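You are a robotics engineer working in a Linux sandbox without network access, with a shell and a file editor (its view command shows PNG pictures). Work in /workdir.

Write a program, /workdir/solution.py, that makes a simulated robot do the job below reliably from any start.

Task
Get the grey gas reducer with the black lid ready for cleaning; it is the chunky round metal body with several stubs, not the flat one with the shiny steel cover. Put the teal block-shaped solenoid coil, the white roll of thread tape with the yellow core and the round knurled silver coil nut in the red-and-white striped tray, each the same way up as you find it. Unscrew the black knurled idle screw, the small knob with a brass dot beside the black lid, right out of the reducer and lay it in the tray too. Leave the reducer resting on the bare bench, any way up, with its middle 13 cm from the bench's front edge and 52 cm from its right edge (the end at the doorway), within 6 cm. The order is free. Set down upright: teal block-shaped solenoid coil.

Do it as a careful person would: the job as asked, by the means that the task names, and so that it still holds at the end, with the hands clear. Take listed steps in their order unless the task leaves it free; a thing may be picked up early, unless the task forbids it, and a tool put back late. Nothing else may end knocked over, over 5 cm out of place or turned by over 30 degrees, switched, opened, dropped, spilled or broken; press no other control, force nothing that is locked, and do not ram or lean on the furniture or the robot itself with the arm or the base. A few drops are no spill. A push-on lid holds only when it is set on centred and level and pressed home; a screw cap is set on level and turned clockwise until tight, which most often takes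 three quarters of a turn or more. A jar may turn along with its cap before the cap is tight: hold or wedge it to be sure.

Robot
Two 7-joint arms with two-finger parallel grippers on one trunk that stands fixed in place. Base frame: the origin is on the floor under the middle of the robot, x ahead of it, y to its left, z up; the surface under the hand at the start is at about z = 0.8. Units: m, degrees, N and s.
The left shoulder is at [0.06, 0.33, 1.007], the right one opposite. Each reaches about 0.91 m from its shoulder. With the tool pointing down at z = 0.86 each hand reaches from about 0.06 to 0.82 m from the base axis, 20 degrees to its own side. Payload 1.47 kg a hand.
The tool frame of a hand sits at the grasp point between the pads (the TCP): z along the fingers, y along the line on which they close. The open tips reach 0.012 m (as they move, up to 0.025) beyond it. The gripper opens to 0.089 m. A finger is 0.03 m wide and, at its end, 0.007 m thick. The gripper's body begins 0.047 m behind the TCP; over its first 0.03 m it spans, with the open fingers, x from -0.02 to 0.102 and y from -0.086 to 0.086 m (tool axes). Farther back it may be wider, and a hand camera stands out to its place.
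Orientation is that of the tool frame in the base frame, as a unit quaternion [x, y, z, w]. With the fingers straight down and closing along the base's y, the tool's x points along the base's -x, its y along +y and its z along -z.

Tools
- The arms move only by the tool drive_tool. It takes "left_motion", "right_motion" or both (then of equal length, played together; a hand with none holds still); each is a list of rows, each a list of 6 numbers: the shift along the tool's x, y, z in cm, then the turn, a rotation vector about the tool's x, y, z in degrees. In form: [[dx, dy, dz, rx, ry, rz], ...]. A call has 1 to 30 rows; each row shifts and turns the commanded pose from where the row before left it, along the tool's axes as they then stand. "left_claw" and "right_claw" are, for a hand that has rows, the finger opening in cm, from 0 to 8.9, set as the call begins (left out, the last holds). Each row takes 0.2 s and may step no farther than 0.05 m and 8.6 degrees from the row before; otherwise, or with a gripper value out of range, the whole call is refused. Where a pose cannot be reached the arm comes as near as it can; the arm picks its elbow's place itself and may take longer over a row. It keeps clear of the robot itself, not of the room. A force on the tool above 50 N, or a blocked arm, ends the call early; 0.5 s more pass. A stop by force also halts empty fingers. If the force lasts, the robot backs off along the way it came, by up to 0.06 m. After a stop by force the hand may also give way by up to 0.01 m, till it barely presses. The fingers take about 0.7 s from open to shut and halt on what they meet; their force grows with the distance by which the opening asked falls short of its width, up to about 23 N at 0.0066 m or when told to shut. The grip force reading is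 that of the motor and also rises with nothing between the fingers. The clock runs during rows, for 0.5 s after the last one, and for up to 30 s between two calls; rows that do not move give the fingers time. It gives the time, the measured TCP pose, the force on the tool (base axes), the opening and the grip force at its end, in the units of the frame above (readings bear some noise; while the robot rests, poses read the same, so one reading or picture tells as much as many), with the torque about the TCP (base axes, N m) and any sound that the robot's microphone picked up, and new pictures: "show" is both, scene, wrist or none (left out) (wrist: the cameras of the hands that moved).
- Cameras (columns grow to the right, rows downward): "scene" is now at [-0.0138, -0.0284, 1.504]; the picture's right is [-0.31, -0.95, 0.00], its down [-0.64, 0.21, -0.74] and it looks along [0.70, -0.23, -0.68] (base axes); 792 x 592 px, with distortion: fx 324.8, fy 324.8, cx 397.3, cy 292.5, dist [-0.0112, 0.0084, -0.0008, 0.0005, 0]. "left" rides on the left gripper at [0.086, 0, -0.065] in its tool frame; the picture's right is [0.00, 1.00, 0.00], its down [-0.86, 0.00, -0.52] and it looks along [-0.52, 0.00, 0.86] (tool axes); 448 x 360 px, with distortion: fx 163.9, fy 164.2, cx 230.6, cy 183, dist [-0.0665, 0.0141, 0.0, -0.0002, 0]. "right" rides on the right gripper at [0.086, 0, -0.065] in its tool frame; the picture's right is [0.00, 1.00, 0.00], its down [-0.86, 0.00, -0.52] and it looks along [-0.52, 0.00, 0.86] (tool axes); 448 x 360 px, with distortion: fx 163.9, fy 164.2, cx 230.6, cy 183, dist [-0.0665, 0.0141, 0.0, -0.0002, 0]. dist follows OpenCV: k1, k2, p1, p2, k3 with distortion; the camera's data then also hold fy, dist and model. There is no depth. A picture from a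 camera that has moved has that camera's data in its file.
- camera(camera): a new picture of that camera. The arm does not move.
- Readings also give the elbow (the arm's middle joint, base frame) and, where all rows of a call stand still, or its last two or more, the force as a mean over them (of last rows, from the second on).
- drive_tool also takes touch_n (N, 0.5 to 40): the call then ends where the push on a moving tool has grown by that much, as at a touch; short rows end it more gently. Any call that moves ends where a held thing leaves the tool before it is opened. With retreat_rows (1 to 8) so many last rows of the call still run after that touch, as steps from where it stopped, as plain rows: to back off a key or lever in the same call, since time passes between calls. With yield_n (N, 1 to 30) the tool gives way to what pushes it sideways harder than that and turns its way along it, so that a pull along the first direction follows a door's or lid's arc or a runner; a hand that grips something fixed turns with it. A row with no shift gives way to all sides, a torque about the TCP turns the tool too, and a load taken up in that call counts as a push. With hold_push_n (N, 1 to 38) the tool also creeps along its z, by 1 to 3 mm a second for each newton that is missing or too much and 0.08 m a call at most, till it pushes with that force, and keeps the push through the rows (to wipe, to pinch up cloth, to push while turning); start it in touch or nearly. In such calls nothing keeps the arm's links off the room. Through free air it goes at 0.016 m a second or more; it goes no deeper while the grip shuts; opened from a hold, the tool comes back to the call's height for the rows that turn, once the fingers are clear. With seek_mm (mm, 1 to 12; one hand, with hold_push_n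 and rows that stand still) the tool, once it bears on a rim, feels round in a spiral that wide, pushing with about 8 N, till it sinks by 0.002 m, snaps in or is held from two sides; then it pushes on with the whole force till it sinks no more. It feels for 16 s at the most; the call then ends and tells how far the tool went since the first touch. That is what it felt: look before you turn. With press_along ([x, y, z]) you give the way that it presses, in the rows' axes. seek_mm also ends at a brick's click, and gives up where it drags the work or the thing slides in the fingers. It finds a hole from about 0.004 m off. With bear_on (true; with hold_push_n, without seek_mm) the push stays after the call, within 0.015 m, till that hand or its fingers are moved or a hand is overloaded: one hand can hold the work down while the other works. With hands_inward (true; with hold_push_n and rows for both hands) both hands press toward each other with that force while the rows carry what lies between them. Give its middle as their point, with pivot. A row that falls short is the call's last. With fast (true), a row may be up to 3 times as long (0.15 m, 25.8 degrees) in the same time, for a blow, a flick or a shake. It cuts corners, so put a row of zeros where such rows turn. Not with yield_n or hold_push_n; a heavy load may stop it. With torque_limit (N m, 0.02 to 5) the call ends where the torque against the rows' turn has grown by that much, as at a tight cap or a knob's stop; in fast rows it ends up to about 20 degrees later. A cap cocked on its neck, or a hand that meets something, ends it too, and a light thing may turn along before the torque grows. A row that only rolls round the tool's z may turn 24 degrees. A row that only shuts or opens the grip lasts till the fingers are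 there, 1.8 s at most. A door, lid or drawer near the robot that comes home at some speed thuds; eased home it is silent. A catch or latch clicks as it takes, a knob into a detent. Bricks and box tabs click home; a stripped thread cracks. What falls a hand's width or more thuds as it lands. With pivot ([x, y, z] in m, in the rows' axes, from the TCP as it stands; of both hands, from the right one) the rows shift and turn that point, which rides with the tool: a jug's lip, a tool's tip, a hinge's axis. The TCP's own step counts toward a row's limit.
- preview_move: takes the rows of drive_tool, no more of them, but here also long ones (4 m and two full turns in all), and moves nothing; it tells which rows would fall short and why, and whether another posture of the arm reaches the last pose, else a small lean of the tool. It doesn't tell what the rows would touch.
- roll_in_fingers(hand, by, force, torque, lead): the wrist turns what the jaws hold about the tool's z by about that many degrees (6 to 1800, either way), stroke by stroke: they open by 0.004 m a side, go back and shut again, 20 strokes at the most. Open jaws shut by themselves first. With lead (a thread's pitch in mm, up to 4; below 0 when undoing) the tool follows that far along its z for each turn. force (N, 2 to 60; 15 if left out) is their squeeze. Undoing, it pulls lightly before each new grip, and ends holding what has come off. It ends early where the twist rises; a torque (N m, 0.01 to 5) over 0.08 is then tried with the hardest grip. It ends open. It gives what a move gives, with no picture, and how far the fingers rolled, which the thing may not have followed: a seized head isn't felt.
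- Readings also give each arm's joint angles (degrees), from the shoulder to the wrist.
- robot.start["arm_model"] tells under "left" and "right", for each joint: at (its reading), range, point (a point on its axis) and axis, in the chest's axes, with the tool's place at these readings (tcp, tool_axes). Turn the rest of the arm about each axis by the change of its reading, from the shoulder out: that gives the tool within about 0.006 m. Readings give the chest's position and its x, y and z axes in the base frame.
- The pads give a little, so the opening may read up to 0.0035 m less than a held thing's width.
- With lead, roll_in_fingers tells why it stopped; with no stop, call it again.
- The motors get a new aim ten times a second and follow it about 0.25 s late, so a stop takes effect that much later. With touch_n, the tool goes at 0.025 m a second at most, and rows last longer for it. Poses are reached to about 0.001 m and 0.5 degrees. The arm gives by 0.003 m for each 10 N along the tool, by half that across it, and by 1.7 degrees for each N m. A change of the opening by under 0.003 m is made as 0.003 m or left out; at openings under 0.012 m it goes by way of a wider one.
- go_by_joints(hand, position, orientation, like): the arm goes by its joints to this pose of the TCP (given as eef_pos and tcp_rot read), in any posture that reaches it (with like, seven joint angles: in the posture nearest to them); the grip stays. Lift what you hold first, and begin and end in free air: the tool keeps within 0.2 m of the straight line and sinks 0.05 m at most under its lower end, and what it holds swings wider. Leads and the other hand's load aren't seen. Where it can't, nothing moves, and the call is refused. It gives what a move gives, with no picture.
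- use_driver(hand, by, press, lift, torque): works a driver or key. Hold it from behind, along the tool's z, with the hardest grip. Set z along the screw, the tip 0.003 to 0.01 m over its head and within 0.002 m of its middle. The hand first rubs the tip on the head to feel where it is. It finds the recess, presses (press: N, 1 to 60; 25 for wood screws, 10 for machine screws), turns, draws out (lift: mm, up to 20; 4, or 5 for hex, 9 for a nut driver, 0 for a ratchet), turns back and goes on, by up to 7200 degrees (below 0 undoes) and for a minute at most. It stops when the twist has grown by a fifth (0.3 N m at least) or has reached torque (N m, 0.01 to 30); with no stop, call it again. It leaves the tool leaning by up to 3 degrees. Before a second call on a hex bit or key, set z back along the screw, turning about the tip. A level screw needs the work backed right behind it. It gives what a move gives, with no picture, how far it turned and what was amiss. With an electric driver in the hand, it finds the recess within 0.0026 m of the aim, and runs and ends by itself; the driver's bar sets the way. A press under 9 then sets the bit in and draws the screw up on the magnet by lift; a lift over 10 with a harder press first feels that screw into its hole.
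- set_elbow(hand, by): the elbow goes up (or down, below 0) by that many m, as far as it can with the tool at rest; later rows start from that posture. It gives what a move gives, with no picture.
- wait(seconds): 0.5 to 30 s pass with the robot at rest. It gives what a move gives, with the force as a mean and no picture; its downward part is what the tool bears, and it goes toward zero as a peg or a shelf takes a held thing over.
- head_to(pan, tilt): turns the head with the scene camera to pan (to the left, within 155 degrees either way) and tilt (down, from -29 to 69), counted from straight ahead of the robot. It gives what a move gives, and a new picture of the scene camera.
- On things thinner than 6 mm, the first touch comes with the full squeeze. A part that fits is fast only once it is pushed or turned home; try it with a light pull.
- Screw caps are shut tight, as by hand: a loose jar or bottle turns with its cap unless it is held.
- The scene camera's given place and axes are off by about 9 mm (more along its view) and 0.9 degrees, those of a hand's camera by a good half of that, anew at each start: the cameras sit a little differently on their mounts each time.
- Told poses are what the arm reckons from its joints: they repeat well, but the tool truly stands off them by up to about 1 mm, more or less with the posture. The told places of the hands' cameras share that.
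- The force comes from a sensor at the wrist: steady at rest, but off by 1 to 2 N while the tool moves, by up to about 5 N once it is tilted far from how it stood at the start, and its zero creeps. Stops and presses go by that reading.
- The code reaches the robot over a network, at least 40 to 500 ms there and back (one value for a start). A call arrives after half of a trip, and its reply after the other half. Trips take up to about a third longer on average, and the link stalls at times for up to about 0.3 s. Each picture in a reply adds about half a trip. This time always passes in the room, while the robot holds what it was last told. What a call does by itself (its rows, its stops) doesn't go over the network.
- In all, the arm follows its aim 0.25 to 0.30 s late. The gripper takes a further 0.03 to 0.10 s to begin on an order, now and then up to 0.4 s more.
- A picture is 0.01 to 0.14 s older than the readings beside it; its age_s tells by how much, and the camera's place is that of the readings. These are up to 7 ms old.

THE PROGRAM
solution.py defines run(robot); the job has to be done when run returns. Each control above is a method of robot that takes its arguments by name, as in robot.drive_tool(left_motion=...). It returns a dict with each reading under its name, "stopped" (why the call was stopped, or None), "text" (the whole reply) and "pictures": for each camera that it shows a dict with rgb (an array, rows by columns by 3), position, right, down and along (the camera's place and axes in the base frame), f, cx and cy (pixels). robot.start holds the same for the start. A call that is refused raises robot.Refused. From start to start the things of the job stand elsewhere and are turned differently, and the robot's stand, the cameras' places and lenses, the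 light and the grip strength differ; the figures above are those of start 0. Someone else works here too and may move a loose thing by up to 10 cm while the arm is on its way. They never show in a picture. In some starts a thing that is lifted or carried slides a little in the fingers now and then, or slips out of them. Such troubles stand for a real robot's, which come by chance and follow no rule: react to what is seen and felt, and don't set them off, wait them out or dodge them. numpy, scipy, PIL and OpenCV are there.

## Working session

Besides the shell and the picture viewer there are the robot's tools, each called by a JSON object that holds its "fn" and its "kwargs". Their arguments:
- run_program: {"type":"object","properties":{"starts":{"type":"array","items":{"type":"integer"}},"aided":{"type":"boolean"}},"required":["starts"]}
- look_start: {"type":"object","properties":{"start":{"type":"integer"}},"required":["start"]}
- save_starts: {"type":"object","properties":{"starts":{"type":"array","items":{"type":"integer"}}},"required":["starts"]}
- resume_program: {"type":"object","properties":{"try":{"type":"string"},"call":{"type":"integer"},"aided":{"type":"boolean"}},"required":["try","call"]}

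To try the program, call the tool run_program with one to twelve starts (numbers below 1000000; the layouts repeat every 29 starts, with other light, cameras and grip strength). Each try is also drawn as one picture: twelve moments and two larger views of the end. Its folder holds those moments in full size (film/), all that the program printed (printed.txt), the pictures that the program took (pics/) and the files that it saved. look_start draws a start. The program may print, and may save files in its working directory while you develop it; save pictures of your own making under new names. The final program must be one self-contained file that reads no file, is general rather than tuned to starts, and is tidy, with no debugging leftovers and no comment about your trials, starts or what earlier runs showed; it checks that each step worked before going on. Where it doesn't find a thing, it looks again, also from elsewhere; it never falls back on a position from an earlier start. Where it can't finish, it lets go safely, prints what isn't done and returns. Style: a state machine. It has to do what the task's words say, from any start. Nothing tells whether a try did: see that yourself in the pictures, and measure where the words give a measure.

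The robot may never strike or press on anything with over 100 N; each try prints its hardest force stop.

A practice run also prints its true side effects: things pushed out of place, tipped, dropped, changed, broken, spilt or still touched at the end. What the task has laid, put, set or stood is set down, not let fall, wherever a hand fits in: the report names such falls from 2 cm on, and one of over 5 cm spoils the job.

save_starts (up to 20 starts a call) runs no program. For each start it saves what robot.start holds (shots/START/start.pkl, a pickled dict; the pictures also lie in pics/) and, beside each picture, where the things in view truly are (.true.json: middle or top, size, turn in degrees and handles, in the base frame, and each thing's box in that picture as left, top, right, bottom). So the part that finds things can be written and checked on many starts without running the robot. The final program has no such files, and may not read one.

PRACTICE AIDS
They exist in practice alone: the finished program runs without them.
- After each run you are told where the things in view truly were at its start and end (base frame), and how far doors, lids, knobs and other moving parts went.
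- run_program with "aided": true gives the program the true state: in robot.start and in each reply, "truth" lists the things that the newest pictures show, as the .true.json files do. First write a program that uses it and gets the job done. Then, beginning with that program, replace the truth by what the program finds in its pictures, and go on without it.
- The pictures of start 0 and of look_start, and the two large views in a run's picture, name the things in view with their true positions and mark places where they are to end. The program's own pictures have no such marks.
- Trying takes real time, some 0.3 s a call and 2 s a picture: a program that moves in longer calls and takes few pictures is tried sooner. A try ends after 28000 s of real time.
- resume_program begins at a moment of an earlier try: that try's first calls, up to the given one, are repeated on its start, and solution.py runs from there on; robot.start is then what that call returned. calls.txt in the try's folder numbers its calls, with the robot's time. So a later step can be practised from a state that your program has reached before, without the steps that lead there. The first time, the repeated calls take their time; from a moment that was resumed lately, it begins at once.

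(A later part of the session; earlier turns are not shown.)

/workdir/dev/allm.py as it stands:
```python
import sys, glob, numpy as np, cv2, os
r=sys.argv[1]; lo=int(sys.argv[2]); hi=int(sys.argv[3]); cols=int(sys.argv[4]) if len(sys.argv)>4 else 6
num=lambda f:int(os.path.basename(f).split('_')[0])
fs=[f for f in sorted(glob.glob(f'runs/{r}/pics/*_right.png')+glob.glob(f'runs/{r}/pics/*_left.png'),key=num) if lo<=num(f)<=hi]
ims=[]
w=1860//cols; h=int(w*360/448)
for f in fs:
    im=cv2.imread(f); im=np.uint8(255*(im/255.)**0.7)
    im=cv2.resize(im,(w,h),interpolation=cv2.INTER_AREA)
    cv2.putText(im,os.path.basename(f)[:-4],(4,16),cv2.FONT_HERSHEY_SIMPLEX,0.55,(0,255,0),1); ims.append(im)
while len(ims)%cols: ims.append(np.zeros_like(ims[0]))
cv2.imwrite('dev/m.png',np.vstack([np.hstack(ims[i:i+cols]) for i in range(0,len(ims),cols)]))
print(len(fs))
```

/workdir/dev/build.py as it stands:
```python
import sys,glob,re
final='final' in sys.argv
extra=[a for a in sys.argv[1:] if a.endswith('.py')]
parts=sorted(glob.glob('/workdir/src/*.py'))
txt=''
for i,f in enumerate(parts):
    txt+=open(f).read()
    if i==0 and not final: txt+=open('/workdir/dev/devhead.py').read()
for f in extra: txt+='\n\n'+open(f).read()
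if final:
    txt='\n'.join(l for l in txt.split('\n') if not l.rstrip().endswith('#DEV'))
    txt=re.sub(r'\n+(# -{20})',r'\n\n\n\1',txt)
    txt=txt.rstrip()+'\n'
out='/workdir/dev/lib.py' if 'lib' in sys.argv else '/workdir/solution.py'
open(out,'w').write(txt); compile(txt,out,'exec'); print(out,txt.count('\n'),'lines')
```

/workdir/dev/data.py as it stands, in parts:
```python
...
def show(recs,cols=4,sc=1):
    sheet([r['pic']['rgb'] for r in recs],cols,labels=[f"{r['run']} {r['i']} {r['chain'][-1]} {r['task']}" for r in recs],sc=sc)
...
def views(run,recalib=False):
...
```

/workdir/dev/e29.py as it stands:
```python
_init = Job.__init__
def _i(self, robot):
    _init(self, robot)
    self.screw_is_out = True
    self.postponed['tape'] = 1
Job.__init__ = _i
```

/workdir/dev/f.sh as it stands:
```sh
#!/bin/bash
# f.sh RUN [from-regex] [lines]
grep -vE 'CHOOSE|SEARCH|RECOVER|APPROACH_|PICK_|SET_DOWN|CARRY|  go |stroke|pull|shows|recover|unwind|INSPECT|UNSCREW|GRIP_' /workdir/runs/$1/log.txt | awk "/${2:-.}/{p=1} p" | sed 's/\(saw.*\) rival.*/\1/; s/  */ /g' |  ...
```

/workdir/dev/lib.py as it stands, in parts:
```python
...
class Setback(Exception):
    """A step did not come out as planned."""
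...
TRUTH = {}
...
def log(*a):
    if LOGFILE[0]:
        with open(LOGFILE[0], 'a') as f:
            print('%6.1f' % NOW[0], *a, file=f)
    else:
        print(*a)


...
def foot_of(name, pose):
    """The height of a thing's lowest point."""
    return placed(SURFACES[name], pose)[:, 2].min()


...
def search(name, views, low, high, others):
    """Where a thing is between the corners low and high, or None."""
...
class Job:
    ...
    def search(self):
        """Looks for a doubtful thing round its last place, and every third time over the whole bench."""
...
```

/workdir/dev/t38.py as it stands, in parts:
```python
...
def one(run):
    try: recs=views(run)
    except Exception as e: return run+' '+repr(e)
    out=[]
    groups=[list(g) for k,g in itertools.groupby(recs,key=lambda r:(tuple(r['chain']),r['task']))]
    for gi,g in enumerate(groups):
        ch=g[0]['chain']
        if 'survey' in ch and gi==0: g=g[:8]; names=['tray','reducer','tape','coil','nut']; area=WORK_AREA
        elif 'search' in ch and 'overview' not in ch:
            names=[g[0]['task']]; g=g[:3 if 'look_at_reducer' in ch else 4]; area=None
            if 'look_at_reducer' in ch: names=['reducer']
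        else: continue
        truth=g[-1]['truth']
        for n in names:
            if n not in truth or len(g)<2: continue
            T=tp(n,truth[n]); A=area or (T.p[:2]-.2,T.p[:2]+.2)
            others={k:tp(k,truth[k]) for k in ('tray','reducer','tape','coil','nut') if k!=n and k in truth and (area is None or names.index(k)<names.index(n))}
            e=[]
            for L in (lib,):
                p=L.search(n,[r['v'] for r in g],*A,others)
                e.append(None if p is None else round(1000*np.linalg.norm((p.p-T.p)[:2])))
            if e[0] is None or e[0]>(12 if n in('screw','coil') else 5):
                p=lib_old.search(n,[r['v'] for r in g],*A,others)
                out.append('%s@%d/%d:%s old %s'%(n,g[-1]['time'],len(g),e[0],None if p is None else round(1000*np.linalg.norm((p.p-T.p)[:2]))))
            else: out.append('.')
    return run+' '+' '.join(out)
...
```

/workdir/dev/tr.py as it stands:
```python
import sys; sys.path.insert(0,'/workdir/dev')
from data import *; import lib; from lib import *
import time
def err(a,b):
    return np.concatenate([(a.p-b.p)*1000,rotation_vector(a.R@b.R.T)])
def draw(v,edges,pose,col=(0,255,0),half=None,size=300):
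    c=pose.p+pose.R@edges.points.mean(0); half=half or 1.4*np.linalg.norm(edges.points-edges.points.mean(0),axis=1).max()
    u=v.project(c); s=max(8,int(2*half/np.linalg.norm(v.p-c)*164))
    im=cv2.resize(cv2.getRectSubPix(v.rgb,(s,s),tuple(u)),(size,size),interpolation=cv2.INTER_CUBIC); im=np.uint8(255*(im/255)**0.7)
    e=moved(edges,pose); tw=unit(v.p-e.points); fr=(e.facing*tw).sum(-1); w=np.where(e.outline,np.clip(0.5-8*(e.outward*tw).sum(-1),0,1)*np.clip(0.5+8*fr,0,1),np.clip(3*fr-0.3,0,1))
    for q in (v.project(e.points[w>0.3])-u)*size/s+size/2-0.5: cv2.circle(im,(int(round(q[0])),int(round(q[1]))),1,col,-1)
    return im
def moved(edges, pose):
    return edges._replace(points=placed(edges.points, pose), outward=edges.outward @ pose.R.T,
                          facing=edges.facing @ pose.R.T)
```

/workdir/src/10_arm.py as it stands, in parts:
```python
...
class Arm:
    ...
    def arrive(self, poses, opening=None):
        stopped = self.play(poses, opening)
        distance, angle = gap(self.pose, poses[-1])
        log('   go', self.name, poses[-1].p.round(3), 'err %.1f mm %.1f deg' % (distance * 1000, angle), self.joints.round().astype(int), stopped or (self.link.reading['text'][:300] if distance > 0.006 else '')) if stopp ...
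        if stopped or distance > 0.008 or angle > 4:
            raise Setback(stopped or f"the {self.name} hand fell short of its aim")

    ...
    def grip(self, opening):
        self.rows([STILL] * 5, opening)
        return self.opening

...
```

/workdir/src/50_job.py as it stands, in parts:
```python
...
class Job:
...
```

```bash
cd /workdir; bash dev/f.sh 044_start20 "width" 70 | grep -v "^left\|^right\|^chest\|^head"; python3 dev/allm.py 044_start20 30 75 6
```

```text
 575.4 width 0.0751 [ 0.18 -1.24 0.68]
 575.4 carry bench foot 0.836 heading -177 slot [242. 3. 51.]
 580.7 ~ reducer [0.73, 0.083, 0.857] 168.0 61 -> [0.731, 0.082, 0.868] 168.0 60
 582.8 ~ reducer [0.731, 0.082, 0.868] 168.0 60 -> [0.729, 0.085, 0.886] 168.0 61
 584.8 ~ reducer [0.729, 0.085, 0.886] 168.0 61 -> [0.718, 0.087, 0.888] 168.0 61
 586.0 ~ reducer [0.718, 0.087, 0.888] 168.0 61 -> [0.684, 0.095, 0.888] 170.0 61
 587.4 ~ reducer [0.684, 0.095, 0.888] 170.0 61 -> [0.65, 0.105, 0.888] 171.0 61
 588.6 ~ reducer [0.65, 0.105, 0.888] 171.0 61 -> [0.616, 0.114, 0.889] 173.0 60
 590.0 ~ reducer [0.616, 0.114, 0.889] 173.0 60 -> [0.585, 0.135, 0.879] 177.0 42
rig
 590.0 SETBACK the reducer has slipped out
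 592.9 ~ reducer [0.585, 0.135, 0.879] 177.0 42 -> [0.585, 0.128, 0.872] 174.0 49
 595.0 ~ reducer [0.585, 0.128, 0.872] 174.0 49 -> [0.575, 0.124, 0.867] 176.0 54
 595.0 sunk 35.9 [ 1.2 -2.9 -2.1]
 597.9 ~ reducer [0.575, 0.124, 0.867] 176.0 54 -> [0.553, 0.113, 0.862] 172.0 65
 606.7 missed reducer 3 views rival 0.35/44 at [0.555 0.126 0.867] truth [0.553, 0.113, 0.862]
 628.8 missed reducer 3 views rival 0.36/45 at [0.555 0.128 0.867] truth [0.553, 0.113, 0.862]
 628.8 POSTPONE reducer
 647.8 missed reducer 8 views rival 0.32/91 at [0.534 0.047 0.87 ] truth [0.553, 0.113, 0.862]
 647.8 POSTPONE tape
 647.8 POSTPONE reducer
 669.8 missed reducer 3 views rival 0.35/44 at [0.564 0.131 0.861] truth [0.553, 0.113, 0.862]
 669.8 POSTPONE tape
 669.8 POSTPONE reducer
 682.3 missed reducer 3 views rival 0.37/47 at [0.548 0.124 0.872] truth [0.553, 0.113, 0.862]
 682.3 POSTPONE tape
 682.3 POSTPONE tape
 682.3 POSTPONE reducer
 706.7 missed reducer 8 views rival 0.34/98 at [0.543 0.051 0.861] truth [0.553, 0.113, 0.862]
 706.7 POSTPONE reducer
 724.6 missed reducer 3 views rival 0.35/44 at [0.58 0.137 0.855] truth [0.553, 0.113, 0.862]
 724.6 POSTPONE tape
 724.6 POSTPONE reducer
 737.2 missed reducer 3 views rival 0.37/46 at [0.552 0.127 0.87 ] truth [0.553, 0.113, 0.862]
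 737.2 POSTPONE tape
 737.2 POSTPONE reducer
 758.3 missed reducer 8 views rival 0.43/47 at [0.932 0.076 0.859] truth [0.553, 0.113, 0.862]
 758.3 POSTPONE tape
 758.3 POSTPONE tape
 785.1 saw tray 4 views 0.63/255 err [3.5 0.2 0.2] yaw -0.3 tilt 0/0 
 785.1 saw coil 4 views 0.61/205 err [ 0. -0.1 0.2] yaw -0.9 tilt 1/0 
 785.1 saw nut 4 views 0.75/138 err [ 0.8 0.2 -0. ] yaw 0.0 tilt 0/0 
 785.1 saw screw 4 views 0.69/136 err [0.3 0.5 0.3] yaw 0.0 tilt 0/90
 785.1 FINISH tapeTraceback (most recent call last):
  File "/workdir/dev/allm.py", line 12, in <module>
    cv2.imwrite('dev/m.png',np.vstack([np.hstack(ims[i:i+cols]) for i in range(0,len(ims),cols)]))
                            ~~~~~~~~~^^^^^^^^^^^^^^^^^^^^^^^^^^^^^^^^^^^^^^^^^^^^^^^^^^^^^^^^^^^^
    return _nx.concatenate(arrs, 0, dtype=dtype, casting=casting)
           ~~~~~~~~~~~~~~~^^^^^^^^^^^^^^^^^^^^^^^^^^^^^^^^^^^^^^^
ValueError: need at least one array to concatenate
```

View /workdir/dev/m.png

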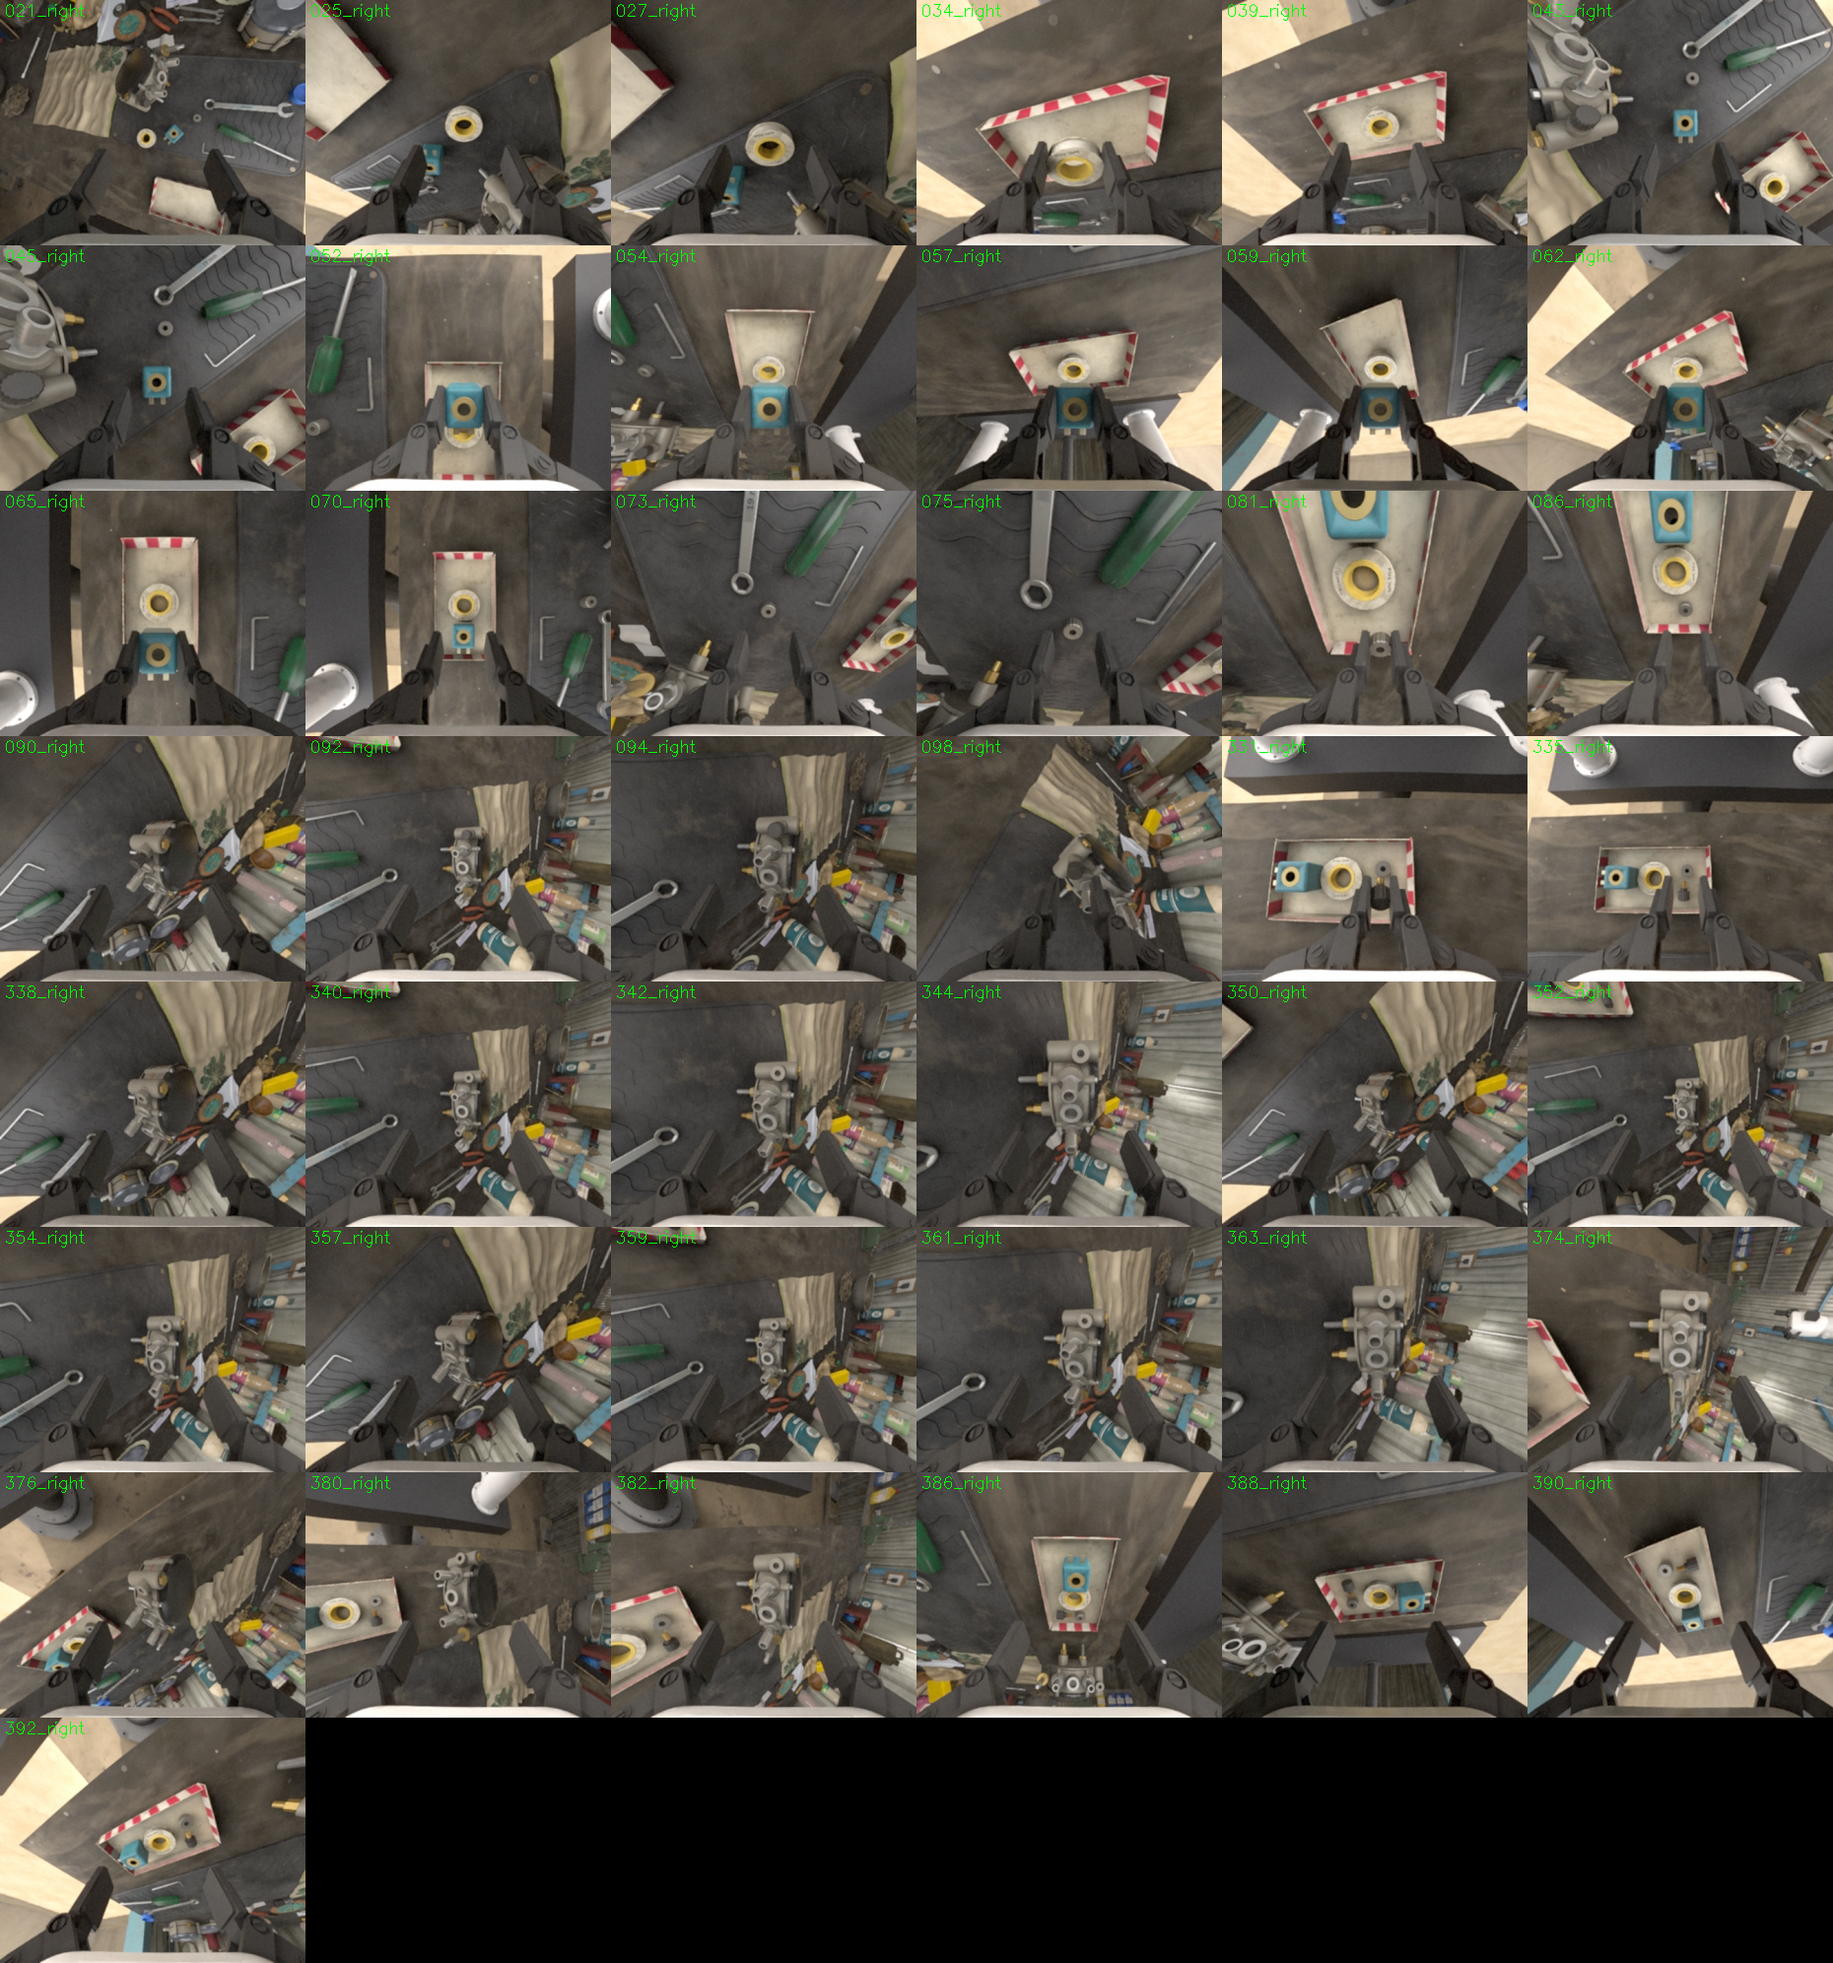

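```bash
cd /workdir; python3 dev/build.py lib; cat > dev/t40.py <<'EOF'
from tr import *
recs=views('044_start20')
g=[r for r in recs if 595<r['time']<630]
for r in g: r['pic']['rgb']=np.uint8(255*(r['pic']['rgb']/255.)**0.7)
show(g[:3]+g[5:6],cols=4)
print(g[0]['truth']['reducer'])
EOF
cd dev; python3 t40.py
```

```text
/workdir/dev/lib.py 1660 lines
   calib 903 1310 [-0.69 -1.44  1.22  0.05 -0.75  0.01]
{'name': 'black-lidded gas reducer', 'centre': [0.553, 0.113, 0.862], 'size': [0.171, 0.127, 0.188], 'yaw': 172.0, 'tilt': 65, 'foot_top_z': [0.737, 0.987]}
```

View /workdir/dev/m.png

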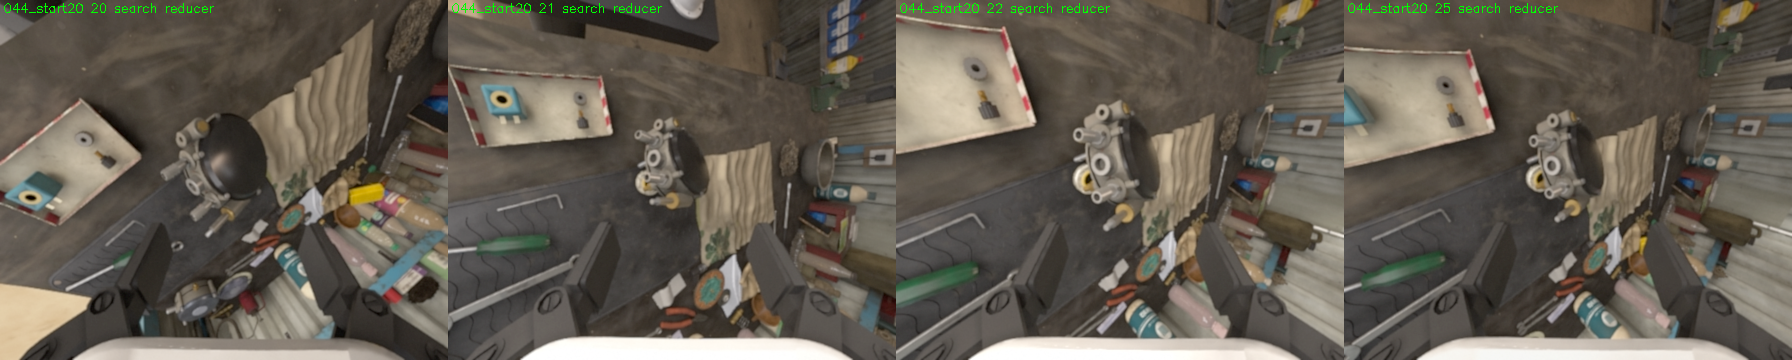

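```bash
cd /workdir; cp dev/lib.py dev/lib_old.py; python3 - <<'EOF'
import sys
sys.path.insert(0,'dev'); from sub import sub
sub('35', '''for roll in range(-12, 13, 4)]  # a pin may stand on the mat''', '''for roll in range(-32, 33, 4)]  # a pin may stand on something''')
EOF
python3 dev/build.py lib; cat > dev/t40.py <<'EOF'
from tr import *
import itertools
recs=views('044_start20')
groups=[list(g) for k,g in itertools.groupby(recs,key=lambda r:(tuple(r['chain']),r['task']))]
for g in groups:
    if 'search' not in g[0]['chain']: continue
    n=8 if 'overview' in g[0]['chain'] else 3
    for i in range(0,len(g),n):
        t=time.time()
        lib.TRUTH.update(g[0]['truth'])
        p=search('reducer',[r['v'] for r in g[i:i+n]],np.array([.35,-.1]),np.array([.75,.3]),{})
        if p is not None:
            print('   ',round(time.time()-t,1),'s foot',foot_of('reducer',p).round(3),'ydir',p.R[:,1].round(2),'z',p.R[:,2].round(2),'x',p.R[:,0].round(2))
EOF
cd dev; python3 t40.py
```

```text
/workdir/dev/lib.py 1660 lines
   saw reducer 3 views 0.62/160 err [2.9 0.6 0.5] yaw 0.7 tilt 65/65 rival 0.52/21 at [ 0.432 -0.13   0.868]
    5.7 s foot 0.8 ydir [ 0.29 -0.5  -0.82] z [-0.29 -0.86  0.42] x [-0.91  0.12 -0.39]
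   saw reducer 3 views 0.60/158 err [ 1.9  0.6 -0.2] yaw 1.0 tilt 64/65 rival 0.35/44 at [0.554 0.127 0.867]
    5.2 s foot 0.8 ydir [ 0.28 -0.51 -0.82] z [-0.29 -0.85  0.44] x [-0.92  0.11 -0.38]
   saw reducer 8 views 0.67/364 err [ 2.1 -0.4 -1. ] yaw 0.9 tilt 64/65 rival 0.33/89 at [0.539 0.037 0.874]
    15.0 s foot 0.8 ydir [ 0.27 -0.52 -0.81] z [-0.29 -0.85  0.44] x [-0.92  0.11 -0.38]
   saw reducer 3 views 0.63/163 err [2.9 0.6 0.3] yaw 0.8 tilt 64/65 rival 0.52/22 at [ 0.432 -0.129  0.87 ]
    5.6 s foot 0.8 ydir [ 0.28 -0.51 -0.81] z [-0.29 -0.85  0.43] x [-0.91  0.12 -0.39]
   saw reducer 3 views 0.61/162 err [2.5 0.8 0.4] yaw 0.6 tilt 65/65 rival 0.37/47 at [0.55  0.125 0.871]
    6.2 s foot 0.8 ydir [ 0.28 -0.51 -0.82] z [-0.29 -0.85  0.43] x [-0.91  0.12 -0.39]
   saw reducer 8 views 0.66/355 err [ 2.5 -0.4 -0.6] yaw 0.8 tilt 64/65 rival 0.35/98 at [0.543 0.051 0.861]
    14.4 s foot 0.8 ydir [ 0.27 -0.52 -0.81] z [-0.29 -0.85  0.44] x [-0.92  0.12 -0.38]
   saw reducer 3 views 0.63/162 err [2.4 0.7 0.6] yaw 0.8 tilt 64/65 rival 0.52/22 at [ 0.443 -0.13   0.869]
    5.6 s foot 0.801 ydir [ 0.28 -0.51 -0.81] z [-0.29 -0.85  0.43] x [-0.91  0.11 -0.39]
   saw reducer 3 views 0.60/158 err [2.6 0.9 0.2] yaw 0.8 tilt 65/65 rival 0.40/51 at [0.535 0.06  0.868]
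    5.9 s foot 0.8 ydir [ 0.28 -0.51 -0.81] z [-0.29 -0.86  0.43] x [-0.91  0.12 -0.39]
   saw reducer 8 views 0.67/346 err [ 2.  -0.1 -0.8] yaw 0.7 tilt 64/65 rival 0.34/98 at [0.563 0.143 0.874]
    13.8 s foot 0.8 ydir [ 0.27 -0.51 -0.82] z [-0.29 -0.85  0.44] x [-0.92  0.12 -0.37]
```

```bash
cd /workdir; python3 dev/build.py dev/e29.py; cd dev; sed "s/names=\['tray','reducer','tape','coil','nut'\]/names=['tray','reducer']/; s/names=\[g\[0\]\['task'\]\]/names=[]/" t38.py > t41.py; (python3 t41.py 1 03 027 026 025 > t41.out 2>&1 &)
```

```text
/workdir/solution.py 1668 lines
```

{"fn": "resume_program", "kwargs": {"try": "040_start20", "call": 266, "aided": true}}

```text
start 20: the program ran to its end; ended at 693 s after 85 calls; force stops 0; side effects: none; picture: runs/045_start20/film.png
truly, at the start (base frame, m): teal solenoid coil middle [0.595, -0.002, 0.825], turned -125.0 degrees; striped card tray top [0.41, -0.07, 0.802], turned -90.0 degrees; thread tape spool middle [0.579, 0.087, 0.813], turned 108.0 degrees; knurled coil nut middle [0.655, -0.06, 0.811], turned -90.0 degrees; black-lidded gas reducer middle [0.733, 0.083, 0.857], turned 168.0 degrees; bench front strip top [0.41, 0.28, 0.8], turned -90.0 degrees; striped card tray middle [0.41, -0.07, 0.81], turned -90.0 degrees; black knurled idle screw middle [0.657, 0.07, 0.912], turned 168.0 degrees; hex key middle [0.575, -0.131, 0.807], turned -88.0 degrees
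truly, at the end (base frame, m): teal solenoid coil middle [0.414, -0.12, 0.824], turned 90.0 degrees; striped card tray top [0.41, -0.07, 0.802], turned -90.0 degrees; thread tape spool middle [0.412, -0.069, 0.812], turned 166.0 degrees; knurled coil nut middle [0.396, -0.016, 0.81], turned 0.0 degrees; black-lidded gas reducer middle [0.407, 0.161, 0.852], turned -177.0 degrees; bench front strip top [0.41, 0.28, 0.8], turned -90.0 degrees; cotton waste wad middle [0.622, 0.758, 0.82]; floral cloth middle [0.718, 0.428, 0.804], its own corners [[0.534, 0.634, 0.801], [0.549, 0.22, 0.801], [0.893, 0.22, 0.801], [0.877, 0.644, 0.801]], 84% lying open
truly, parts that move: pliers jaw turns from 0 (shut) to 32 (open) degrees: 0 at the start, 0 to 0 on the way, 0 at the end
```

```bash
cd /workdir; bash dev/f.sh 045_start20 "width" 40 | grep -v "^left\|^right\|^chest\|^head"; cat dev/t41.out; cat dev/e25.py
```

```text
 558.0 width 0.0748 [-0.48 -2.14 0.65]
 558.0 carry bench foot 0.836 heading -177 slot [241. 5. 51.]
 562.9 ~ reducer [0.731, 0.083, 0.858] 168.0 61 -> [0.73, 0.084, 0.866] 168.0 60
 564.1 ~ reducer [0.73, 0.084, 0.866] 168.0 60 -> [0.732, 0.082, 0.887] 168.0 61
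 566.2 ~ reducer [0.732, 0.082, 0.887] 168.0 61 -> [0.718, 0.088, 0.891] 169.0 61
 567.5 ~ reducer [0.718, 0.088, 0.891] 169.0 61 -> [0.686, 0.094, 0.887] 170.0 60
 568.7 ~ reducer [0.686, 0.094, 0.887] 170.0 60 -> [0.651, 0.105, 0.888] 172.0 61
 569.9 ~ reducer [0.651, 0.105, 0.888] 172.0 61 -> [0.616, 0.114, 0.887] 174.0 60
 571.1 ~ reducer [0.616, 0.114, 0.887] 174.0 60 -> [0.581, 0.124, 0.888] 175.0 61
 572.5 ~ reducer [0.581, 0.124, 0.888] 175.0 61 -> [0.547, 0.134, 0.888] 177.0 61
 574.5 ~ reducer [0.547, 0.134, 0.888] 177.0 61 -> [0.511, 0.143, 0.887] 179.0 61
 575.7 ~ reducer [0.511, 0.143, 0.887] 179.0 61 -> [0.478, 0.153, 0.888] -180.0 61
 577.7 ~ reducer [0.478, 0.153, 0.888] -180.0 61 -> [0.444, 0.161, 0.887] -178.0 60
 579.2 ~ reducer [0.444, 0.161, 0.887] -178.0 60 -> [0.407, 0.182, 0.877] -176.0 40
 579.2 SETBACK the reducer has slipped out
 581.8 ~ reducer [0.407, 0.182, 0.877] -176.0 40 -> [0.408, 0.175, 0.869] -176.0 48
 586.5 ~ reducer [0.408, 0.175, 0.869] -176.0 48 -> [0.407, 0.161, 0.852] -177.0 61
 586.5 sunk 1.3 [ 0.3 -0.6 0.4]
 611.5 saw reducer 3 views 0.62/157 err [1.9 0.2 1.3] yaw 0.3 tilt 61/61
 611.5 plan right [0.58 0.086 0.831] heading 31 lean 0 w 0.055 open 0.075 
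 628.4 saw tape 1 views 0.78/51 err [ 1.7 -0.5 2.1] yaw 0.0 tilt 0/0 
 629.7 saw tape 1 views 0.77/50 err [ 2.4 -0.5 2.1] yaw 0.0 tilt 0/0 
 634.7 width 0.0544 [0.44 0.14 0.61]
 634.7 carry foot 0.859 heading 90 slot [ 2. 0. 10.]
 640.2 ~ tape [0.579, 0.086, 0.813] 108.0 0 -> [0.412, -0.069, 0.863] 166.0 1
 644.8 ~ tape [0.412, -0.07, 0.863] 166.0 1 -> [0.412, -0.069, 0.812] 167.0 1
 644.8 down True [-0. 0.5 2.7] [0.9 0. 0.6] 0.0544
 648.3 saw tape 1 views 0.71/46 err [ 1.7 -0.7 -0.4] yaw 0.0 tilt 0/0 
 658.5 saw reducer 3 views 0.68/150 err [2.2 0.3 0.7] yaw 0.4 tilt 61/61 
 685.9 saw tray 4 views 0.62/250 err [3.6 0.1 0.6] yaw -0.3 tilt 0/0 
 685.9 saw tape 4 views 0.74/176 err [1.1 0.1 0.7] yaw 0.0 tilt 1/0 
 685.9 saw coil 4 views 0.60/202 err [0.1 0. 0.5] yaw -0.9 tilt 1/0 
 685.9 saw nut 4 views 0.72/132 err [0.9 0.1 0.6] yaw 0.0 tilt 0/0 
 685.9 saw screw 4 views 0.65/128 err [-0.2 0.4 0.8] yaw 0.0 tilt 0/90 
 685.9 FINISH tape
multiprocessing.pool.RemoteTraceback: 
"""
Traceback (most recent call last):
  File "/workdir/dev/t41.py", line 25, in one
    others={k:tp(k,truth[k]) for k in ('tray','reducer','tape','coil','nut') if k!=n and k in truth and (area is None or names.index(k)<names.index(n))}
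                                                                                                                         ~~~~~~~~~~~^^^
ValueError: 'tape' is not in list
"""

The above exception was the direct cause of the following exception:

Traceback (most recent call last):
  File "/workdir/dev/t41.py", line 37, in <module>
    for l in P.imap(one,sum((runs(a) for a in sys.argv[2:]),[])): print(l,flush=True)
             ~~~~~~^^^^^^^^^^^^^^^^^^^^^^^^^^^^^^^^^^^^^^^^^^^^^
ValueError: 'tape' is not in list
del TASKS['screw'], TASKS['nut']
Job.inspect = lambda self: (setattr(self, 'inspected', True), State.CHOOSE)[1]
```

```bash
cd /workdir; grep -n " 606.7 s\| 597.9 s" runs/044_start20/calls.txt; cd dev; sed -i "s/names.index(k)<names.index(n)/k in names[:names.index(n)]/" t41.py; (python3 t41.py 1 03 027 026 025 > t41.out 2>&1 &)
```

```text
322:322 597.9 s drive_tool
327:327 606.7 s drive_tool
```

{"fn": "resume_program", "kwargs": {"try": "044_start20", "call": 327, "aided": true}}

```text
start 20: the program ran to its end; ended at 870 s after 140 calls; force stops 0; side effects: none; picture: runs/046_start20/film.png
truly, at the start (base frame, m): teal solenoid coil middle [0.595, -0.002, 0.825], turned -125.0 degrees; striped card tray top [0.41, -0.07, 0.802], turned -90.0 degrees; thread tape spool middle [0.579, 0.087, 0.813], turned 108.0 degrees; knurled coil nut middle [0.655, -0.06, 0.811], turned -90.0 degrees; black-lidded gas reducer middle [0.733, 0.083, 0.857], turned 168.0 degrees; bench front strip top [0.41, 0.28, 0.8], turned -90.0 degrees; striped card tray middle [0.41, -0.07, 0.81], turned -90.0 degrees; black knurled idle screw middle [0.657, 0.07, 0.912], turned 168.0 degrees; hex key middle [0.575, -0.131, 0.807], turned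 -88.0 degrees
truly, at the end (base frame, m): teal solenoid coil middle [0.414, -0.12, 0.824], turned 90.0 degrees; striped card tray top [0.41, -0.07, 0.802], turned -90.0 degrees; thread tape spool middle [0.412, -0.068, 0.812], turned 18.0 degrees; knurled coil nut middle [0.396, -0.016, 0.81], turned 0.0 degrees; black-lidded gas reducer middle [0.42, 0.168, 0.852], turned 177.0 degrees; bench front strip top [0.41, 0.28, 0.8], turned -90.0 degrees; cotton waste wad middle [0.622, 0.758, 0.82]; floral cloth middle [0.718, 0.428, 0.804], its own corners [[0.534, 0.634, 0.801], [0.549, 0.22, 0.801], [0.893, 0.22, 0.801], [0.877, 0.644, 0.801]], 84% lying open
truly, parts that move: pliers jaw turns from 0 (shut) to 32 (open) degrees: 0 at the start, 0 to 0 on the way, 0 at the end
```

```bash
cd /workdir; bash dev/f.sh 046_start20 "." 60 | grep -v "^left\|^right\|^chest\|^head" | head -48; cat dev/t41.out
```

```text
 607.6 SURVEY 
 632.9 calib 910 1273 [-0.98 -1.44 0.81 0.07 -0.7 -0. ]
 632.9 saw tray 8 views 0.63/445 err [ 2.9 -0.2 1.2] yaw -0.3 tilt 0/0
 632.9 saw reducer 8 views 0.69/380 err [1.9 0.2 0.1] yaw 0.4 tilt 59/60
 632.9 missed tape 8 views rival 0.27/64 at [0.575 0.08 0.83 ] truth [0.579, 0.087, 0.814]
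 632.9 saw coil 8 views 0.66/379 err [-0.6 -0.6 0.4] yaw 0.3 tilt 3/0 
 632.9 saw nut 8 views 0.80/283 err [ 0.5 0.4 -0.4] yaw 0.0 tilt 0/0
 632.9 saw screw 8 views 0.75/291 err [0.1 1. 0.6] yaw 0.0 tilt 0/90
 632.9 corner [ 0.282 -0.349 0.8 ] 0.0 0.68 0.7
 683.1 missed tape 8 views rival 0.31/31 at [ 0.89 -0.186 0.825] truth [0.579, 0.087, 0.814]
 705.4 missed tape 8 views rival 0.54/16 at [0.922 0.062 0.824] truth [0.579, 0.087, 0.814]
 728.1 missed tape 8 views rival 0.34/108 at [0.581 0.085 0.822] truth [0.579, 0.087, 0.814]
 740.2 saw reducer 3 views 0.70/150 err [ 1.6 -0. 0.6] yaw 0.3 tilt 59/60 
 742.2 saw reducer 1 views 0.53/36 err [ 1.7 -1. 0.6] yaw -0.5 tilt 59/60 
 742.2 saw reducer 4 views 0.68/185 err [ 2.4 -0.1 0.6] yaw -0.1 tilt 59/60 
 749.1 short 1.1 0.3 [-0.4 -1.1 1.4] [ -28.7 64.7 70.5 112.3 -17. 8.4 -154.9]
 751.1 width 0.0748 [-0.09 -2.38 0.32]
 751.1 carry bench foot 0.820 heading -177 slot [241. 2. 51.]
 756.3 ~ reducer [0.576, 0.101, 0.86] 176.0 60 -> [0.577, 0.1, 0.868] 177.0 59
 758.4 ~ reducer [0.577, 0.1, 0.868] 177.0 59 -> [0.564, 0.108, 0.877] 177.0 60
 759.6 ~ reducer [0.564, 0.108, 0.877] 177.0 60 -> [0.532, 0.12, 0.873] 178.0 60
 760.8 ~ reducer [0.532, 0.12, 0.873] 178.0 60 -> [0.499, 0.134, 0.873] 179.0 60
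 762.0 ~ reducer [0.499, 0.134, 0.873] 179.0 60 -> [0.465, 0.153, 0.868] 179.0 48
 763.3 ~ reducer [0.465, 0.153, 0.868] 179.0 48 -> [0.439, 0.174, 0.867] 176.0 50
 764.3 ~ reducer [0.439, 0.174, 0.867] 176.0 50 -> [0.414, 0.181, 0.867] 177.0 50
 765.7 down True [ 1.6 -1.7 20. ] [-0.5 -3.7 0.7] 0.0697
 767.5 ~ reducer [0.414, 0.18, 0.866] 177.0 50 -> [0.415, 0.173, 0.859] 178.0 56
 769.6 ~ reducer [0.415, 0.173, 0.859] 178.0 56 -> [0.42, 0.168, 0.852] 177.0 61
 769.6 sunk 6.8 [ 1.1 -0.6 1.6]
 772.5 saw reducer 1 views 0.55/37 err [3.2 0.3 0.3] yaw -1.0 tilt 61/61 
 772.5 POSTPONE tape
 798.9 saw tape 8 views 0.84/381 err [ 1.4 -0.4 0.7] yaw 0.0 tilt 6/0 
 798.9 plan right [0.58 0.087 0.83 ] heading 0 lean 0 w 0.055 open 0.075 
 804.7 saw tape 1 views 0.79/52 err [ 1.5 -0.4 0.7] yaw 0.0 tilt 0/0 
 806.9 saw tape 1 views 0.80/53 err [ 1.6 -0.7 0.7] yaw 0.0 tilt 0/0 
 812.1 width 0.053 [0.68 0.03 0.07]
 812.1 carry foot 0.851 heading -90 slot [ 2. 0. 10.]
 818.6 ~ tape [0.58, 0.087, 0.814] 108.0 0 -> [0.412, -0.067, 0.862] 18.0 1
 823.0 ~ tape [0.412, -0.067, 0.862] 18.0 1 -> [0.412, -0.068, 0.814] 18.0 1
 823.0 down True [-0.5 -0.3 0.3] [ 0.8 -0.2 0.6] 0.053
 826.5 saw tape 1 views 0.66/43 err [ 1.1 1.2 -0.8] yaw 0.0 tilt 0/0 
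 842.3 saw reducer 3 views 0.70/165 err [1.8 0.5 0.5] yaw 0.2 tilt 61/61 
 863.2 saw tray 4 views 0.64/258 err [3.7 0.2 0.3] yaw -0.3 tilt 0/0 
 863.2 saw tape 4 views 0.74/176 err [1.5 0. 0.3] yaw 0.0 tilt 1/0 
 863.2 saw coil 4 views 0.61/205 err [-0. -0. 0.2] yaw -0.5 tilt 1/0 
 863.2 saw nut 4 views 0.72/132 err [ 0.6 0.2 -0.1] yaw 0.0 tilt 0/0 
 863.2 saw screw 4 views 0.63/124 err [-0.2 0.5 0.7] yaw 0.0 tilt 0/90 
 863.2 FINISH tape
034_start107 . .
035_start100 . . .
035_start107 . .
035_start26 . .
035_start30 . .
035_start31 . .
035_start33 . .
035_start34 . .
035_start36 . .
036_start100 . . . . .
036_start26 . . . . .
036_start27 . . . . . .
```

```bash
cd /workdir; cat > dev/e30.py <<'EOF'
import random as _random
_init = Job.__init__
def _i(self, robot):
    _init(self, robot)
    self.postponed['tape'] = 1
Job.__init__ = _i
_n = [0]
def dev_carry(job, way):
    if job.hold.name != 'reducer':
        return
    _n[0] += 1
    if _n[0] > 2:
        return
    rng = _random.Random(hash((round(float(job.link.robot.start['right_eef_pos'][0]), 4), _n[0])))
    tx = job.known['tape'].p[0] + rng.uniform(-0.035, 0.035) if _n[0] == 1 else way[0].p[0] - 0.05
    k = int(np.argmin([abs(w.p[0] - tx) for w in way])) + 1
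    job.arm.arrive(way[:k])
    log('   INJECT', k, len(way))
    job.arm.grip(0.085)
    job.link.reading['stopped'] = 'the held thing left the tool'
    raise Setback('injected drop')
EOF
python3 dev/build.py dev/e25.py dev/e30.py
```

```text
/workdir/solution.py 1687 lines
```

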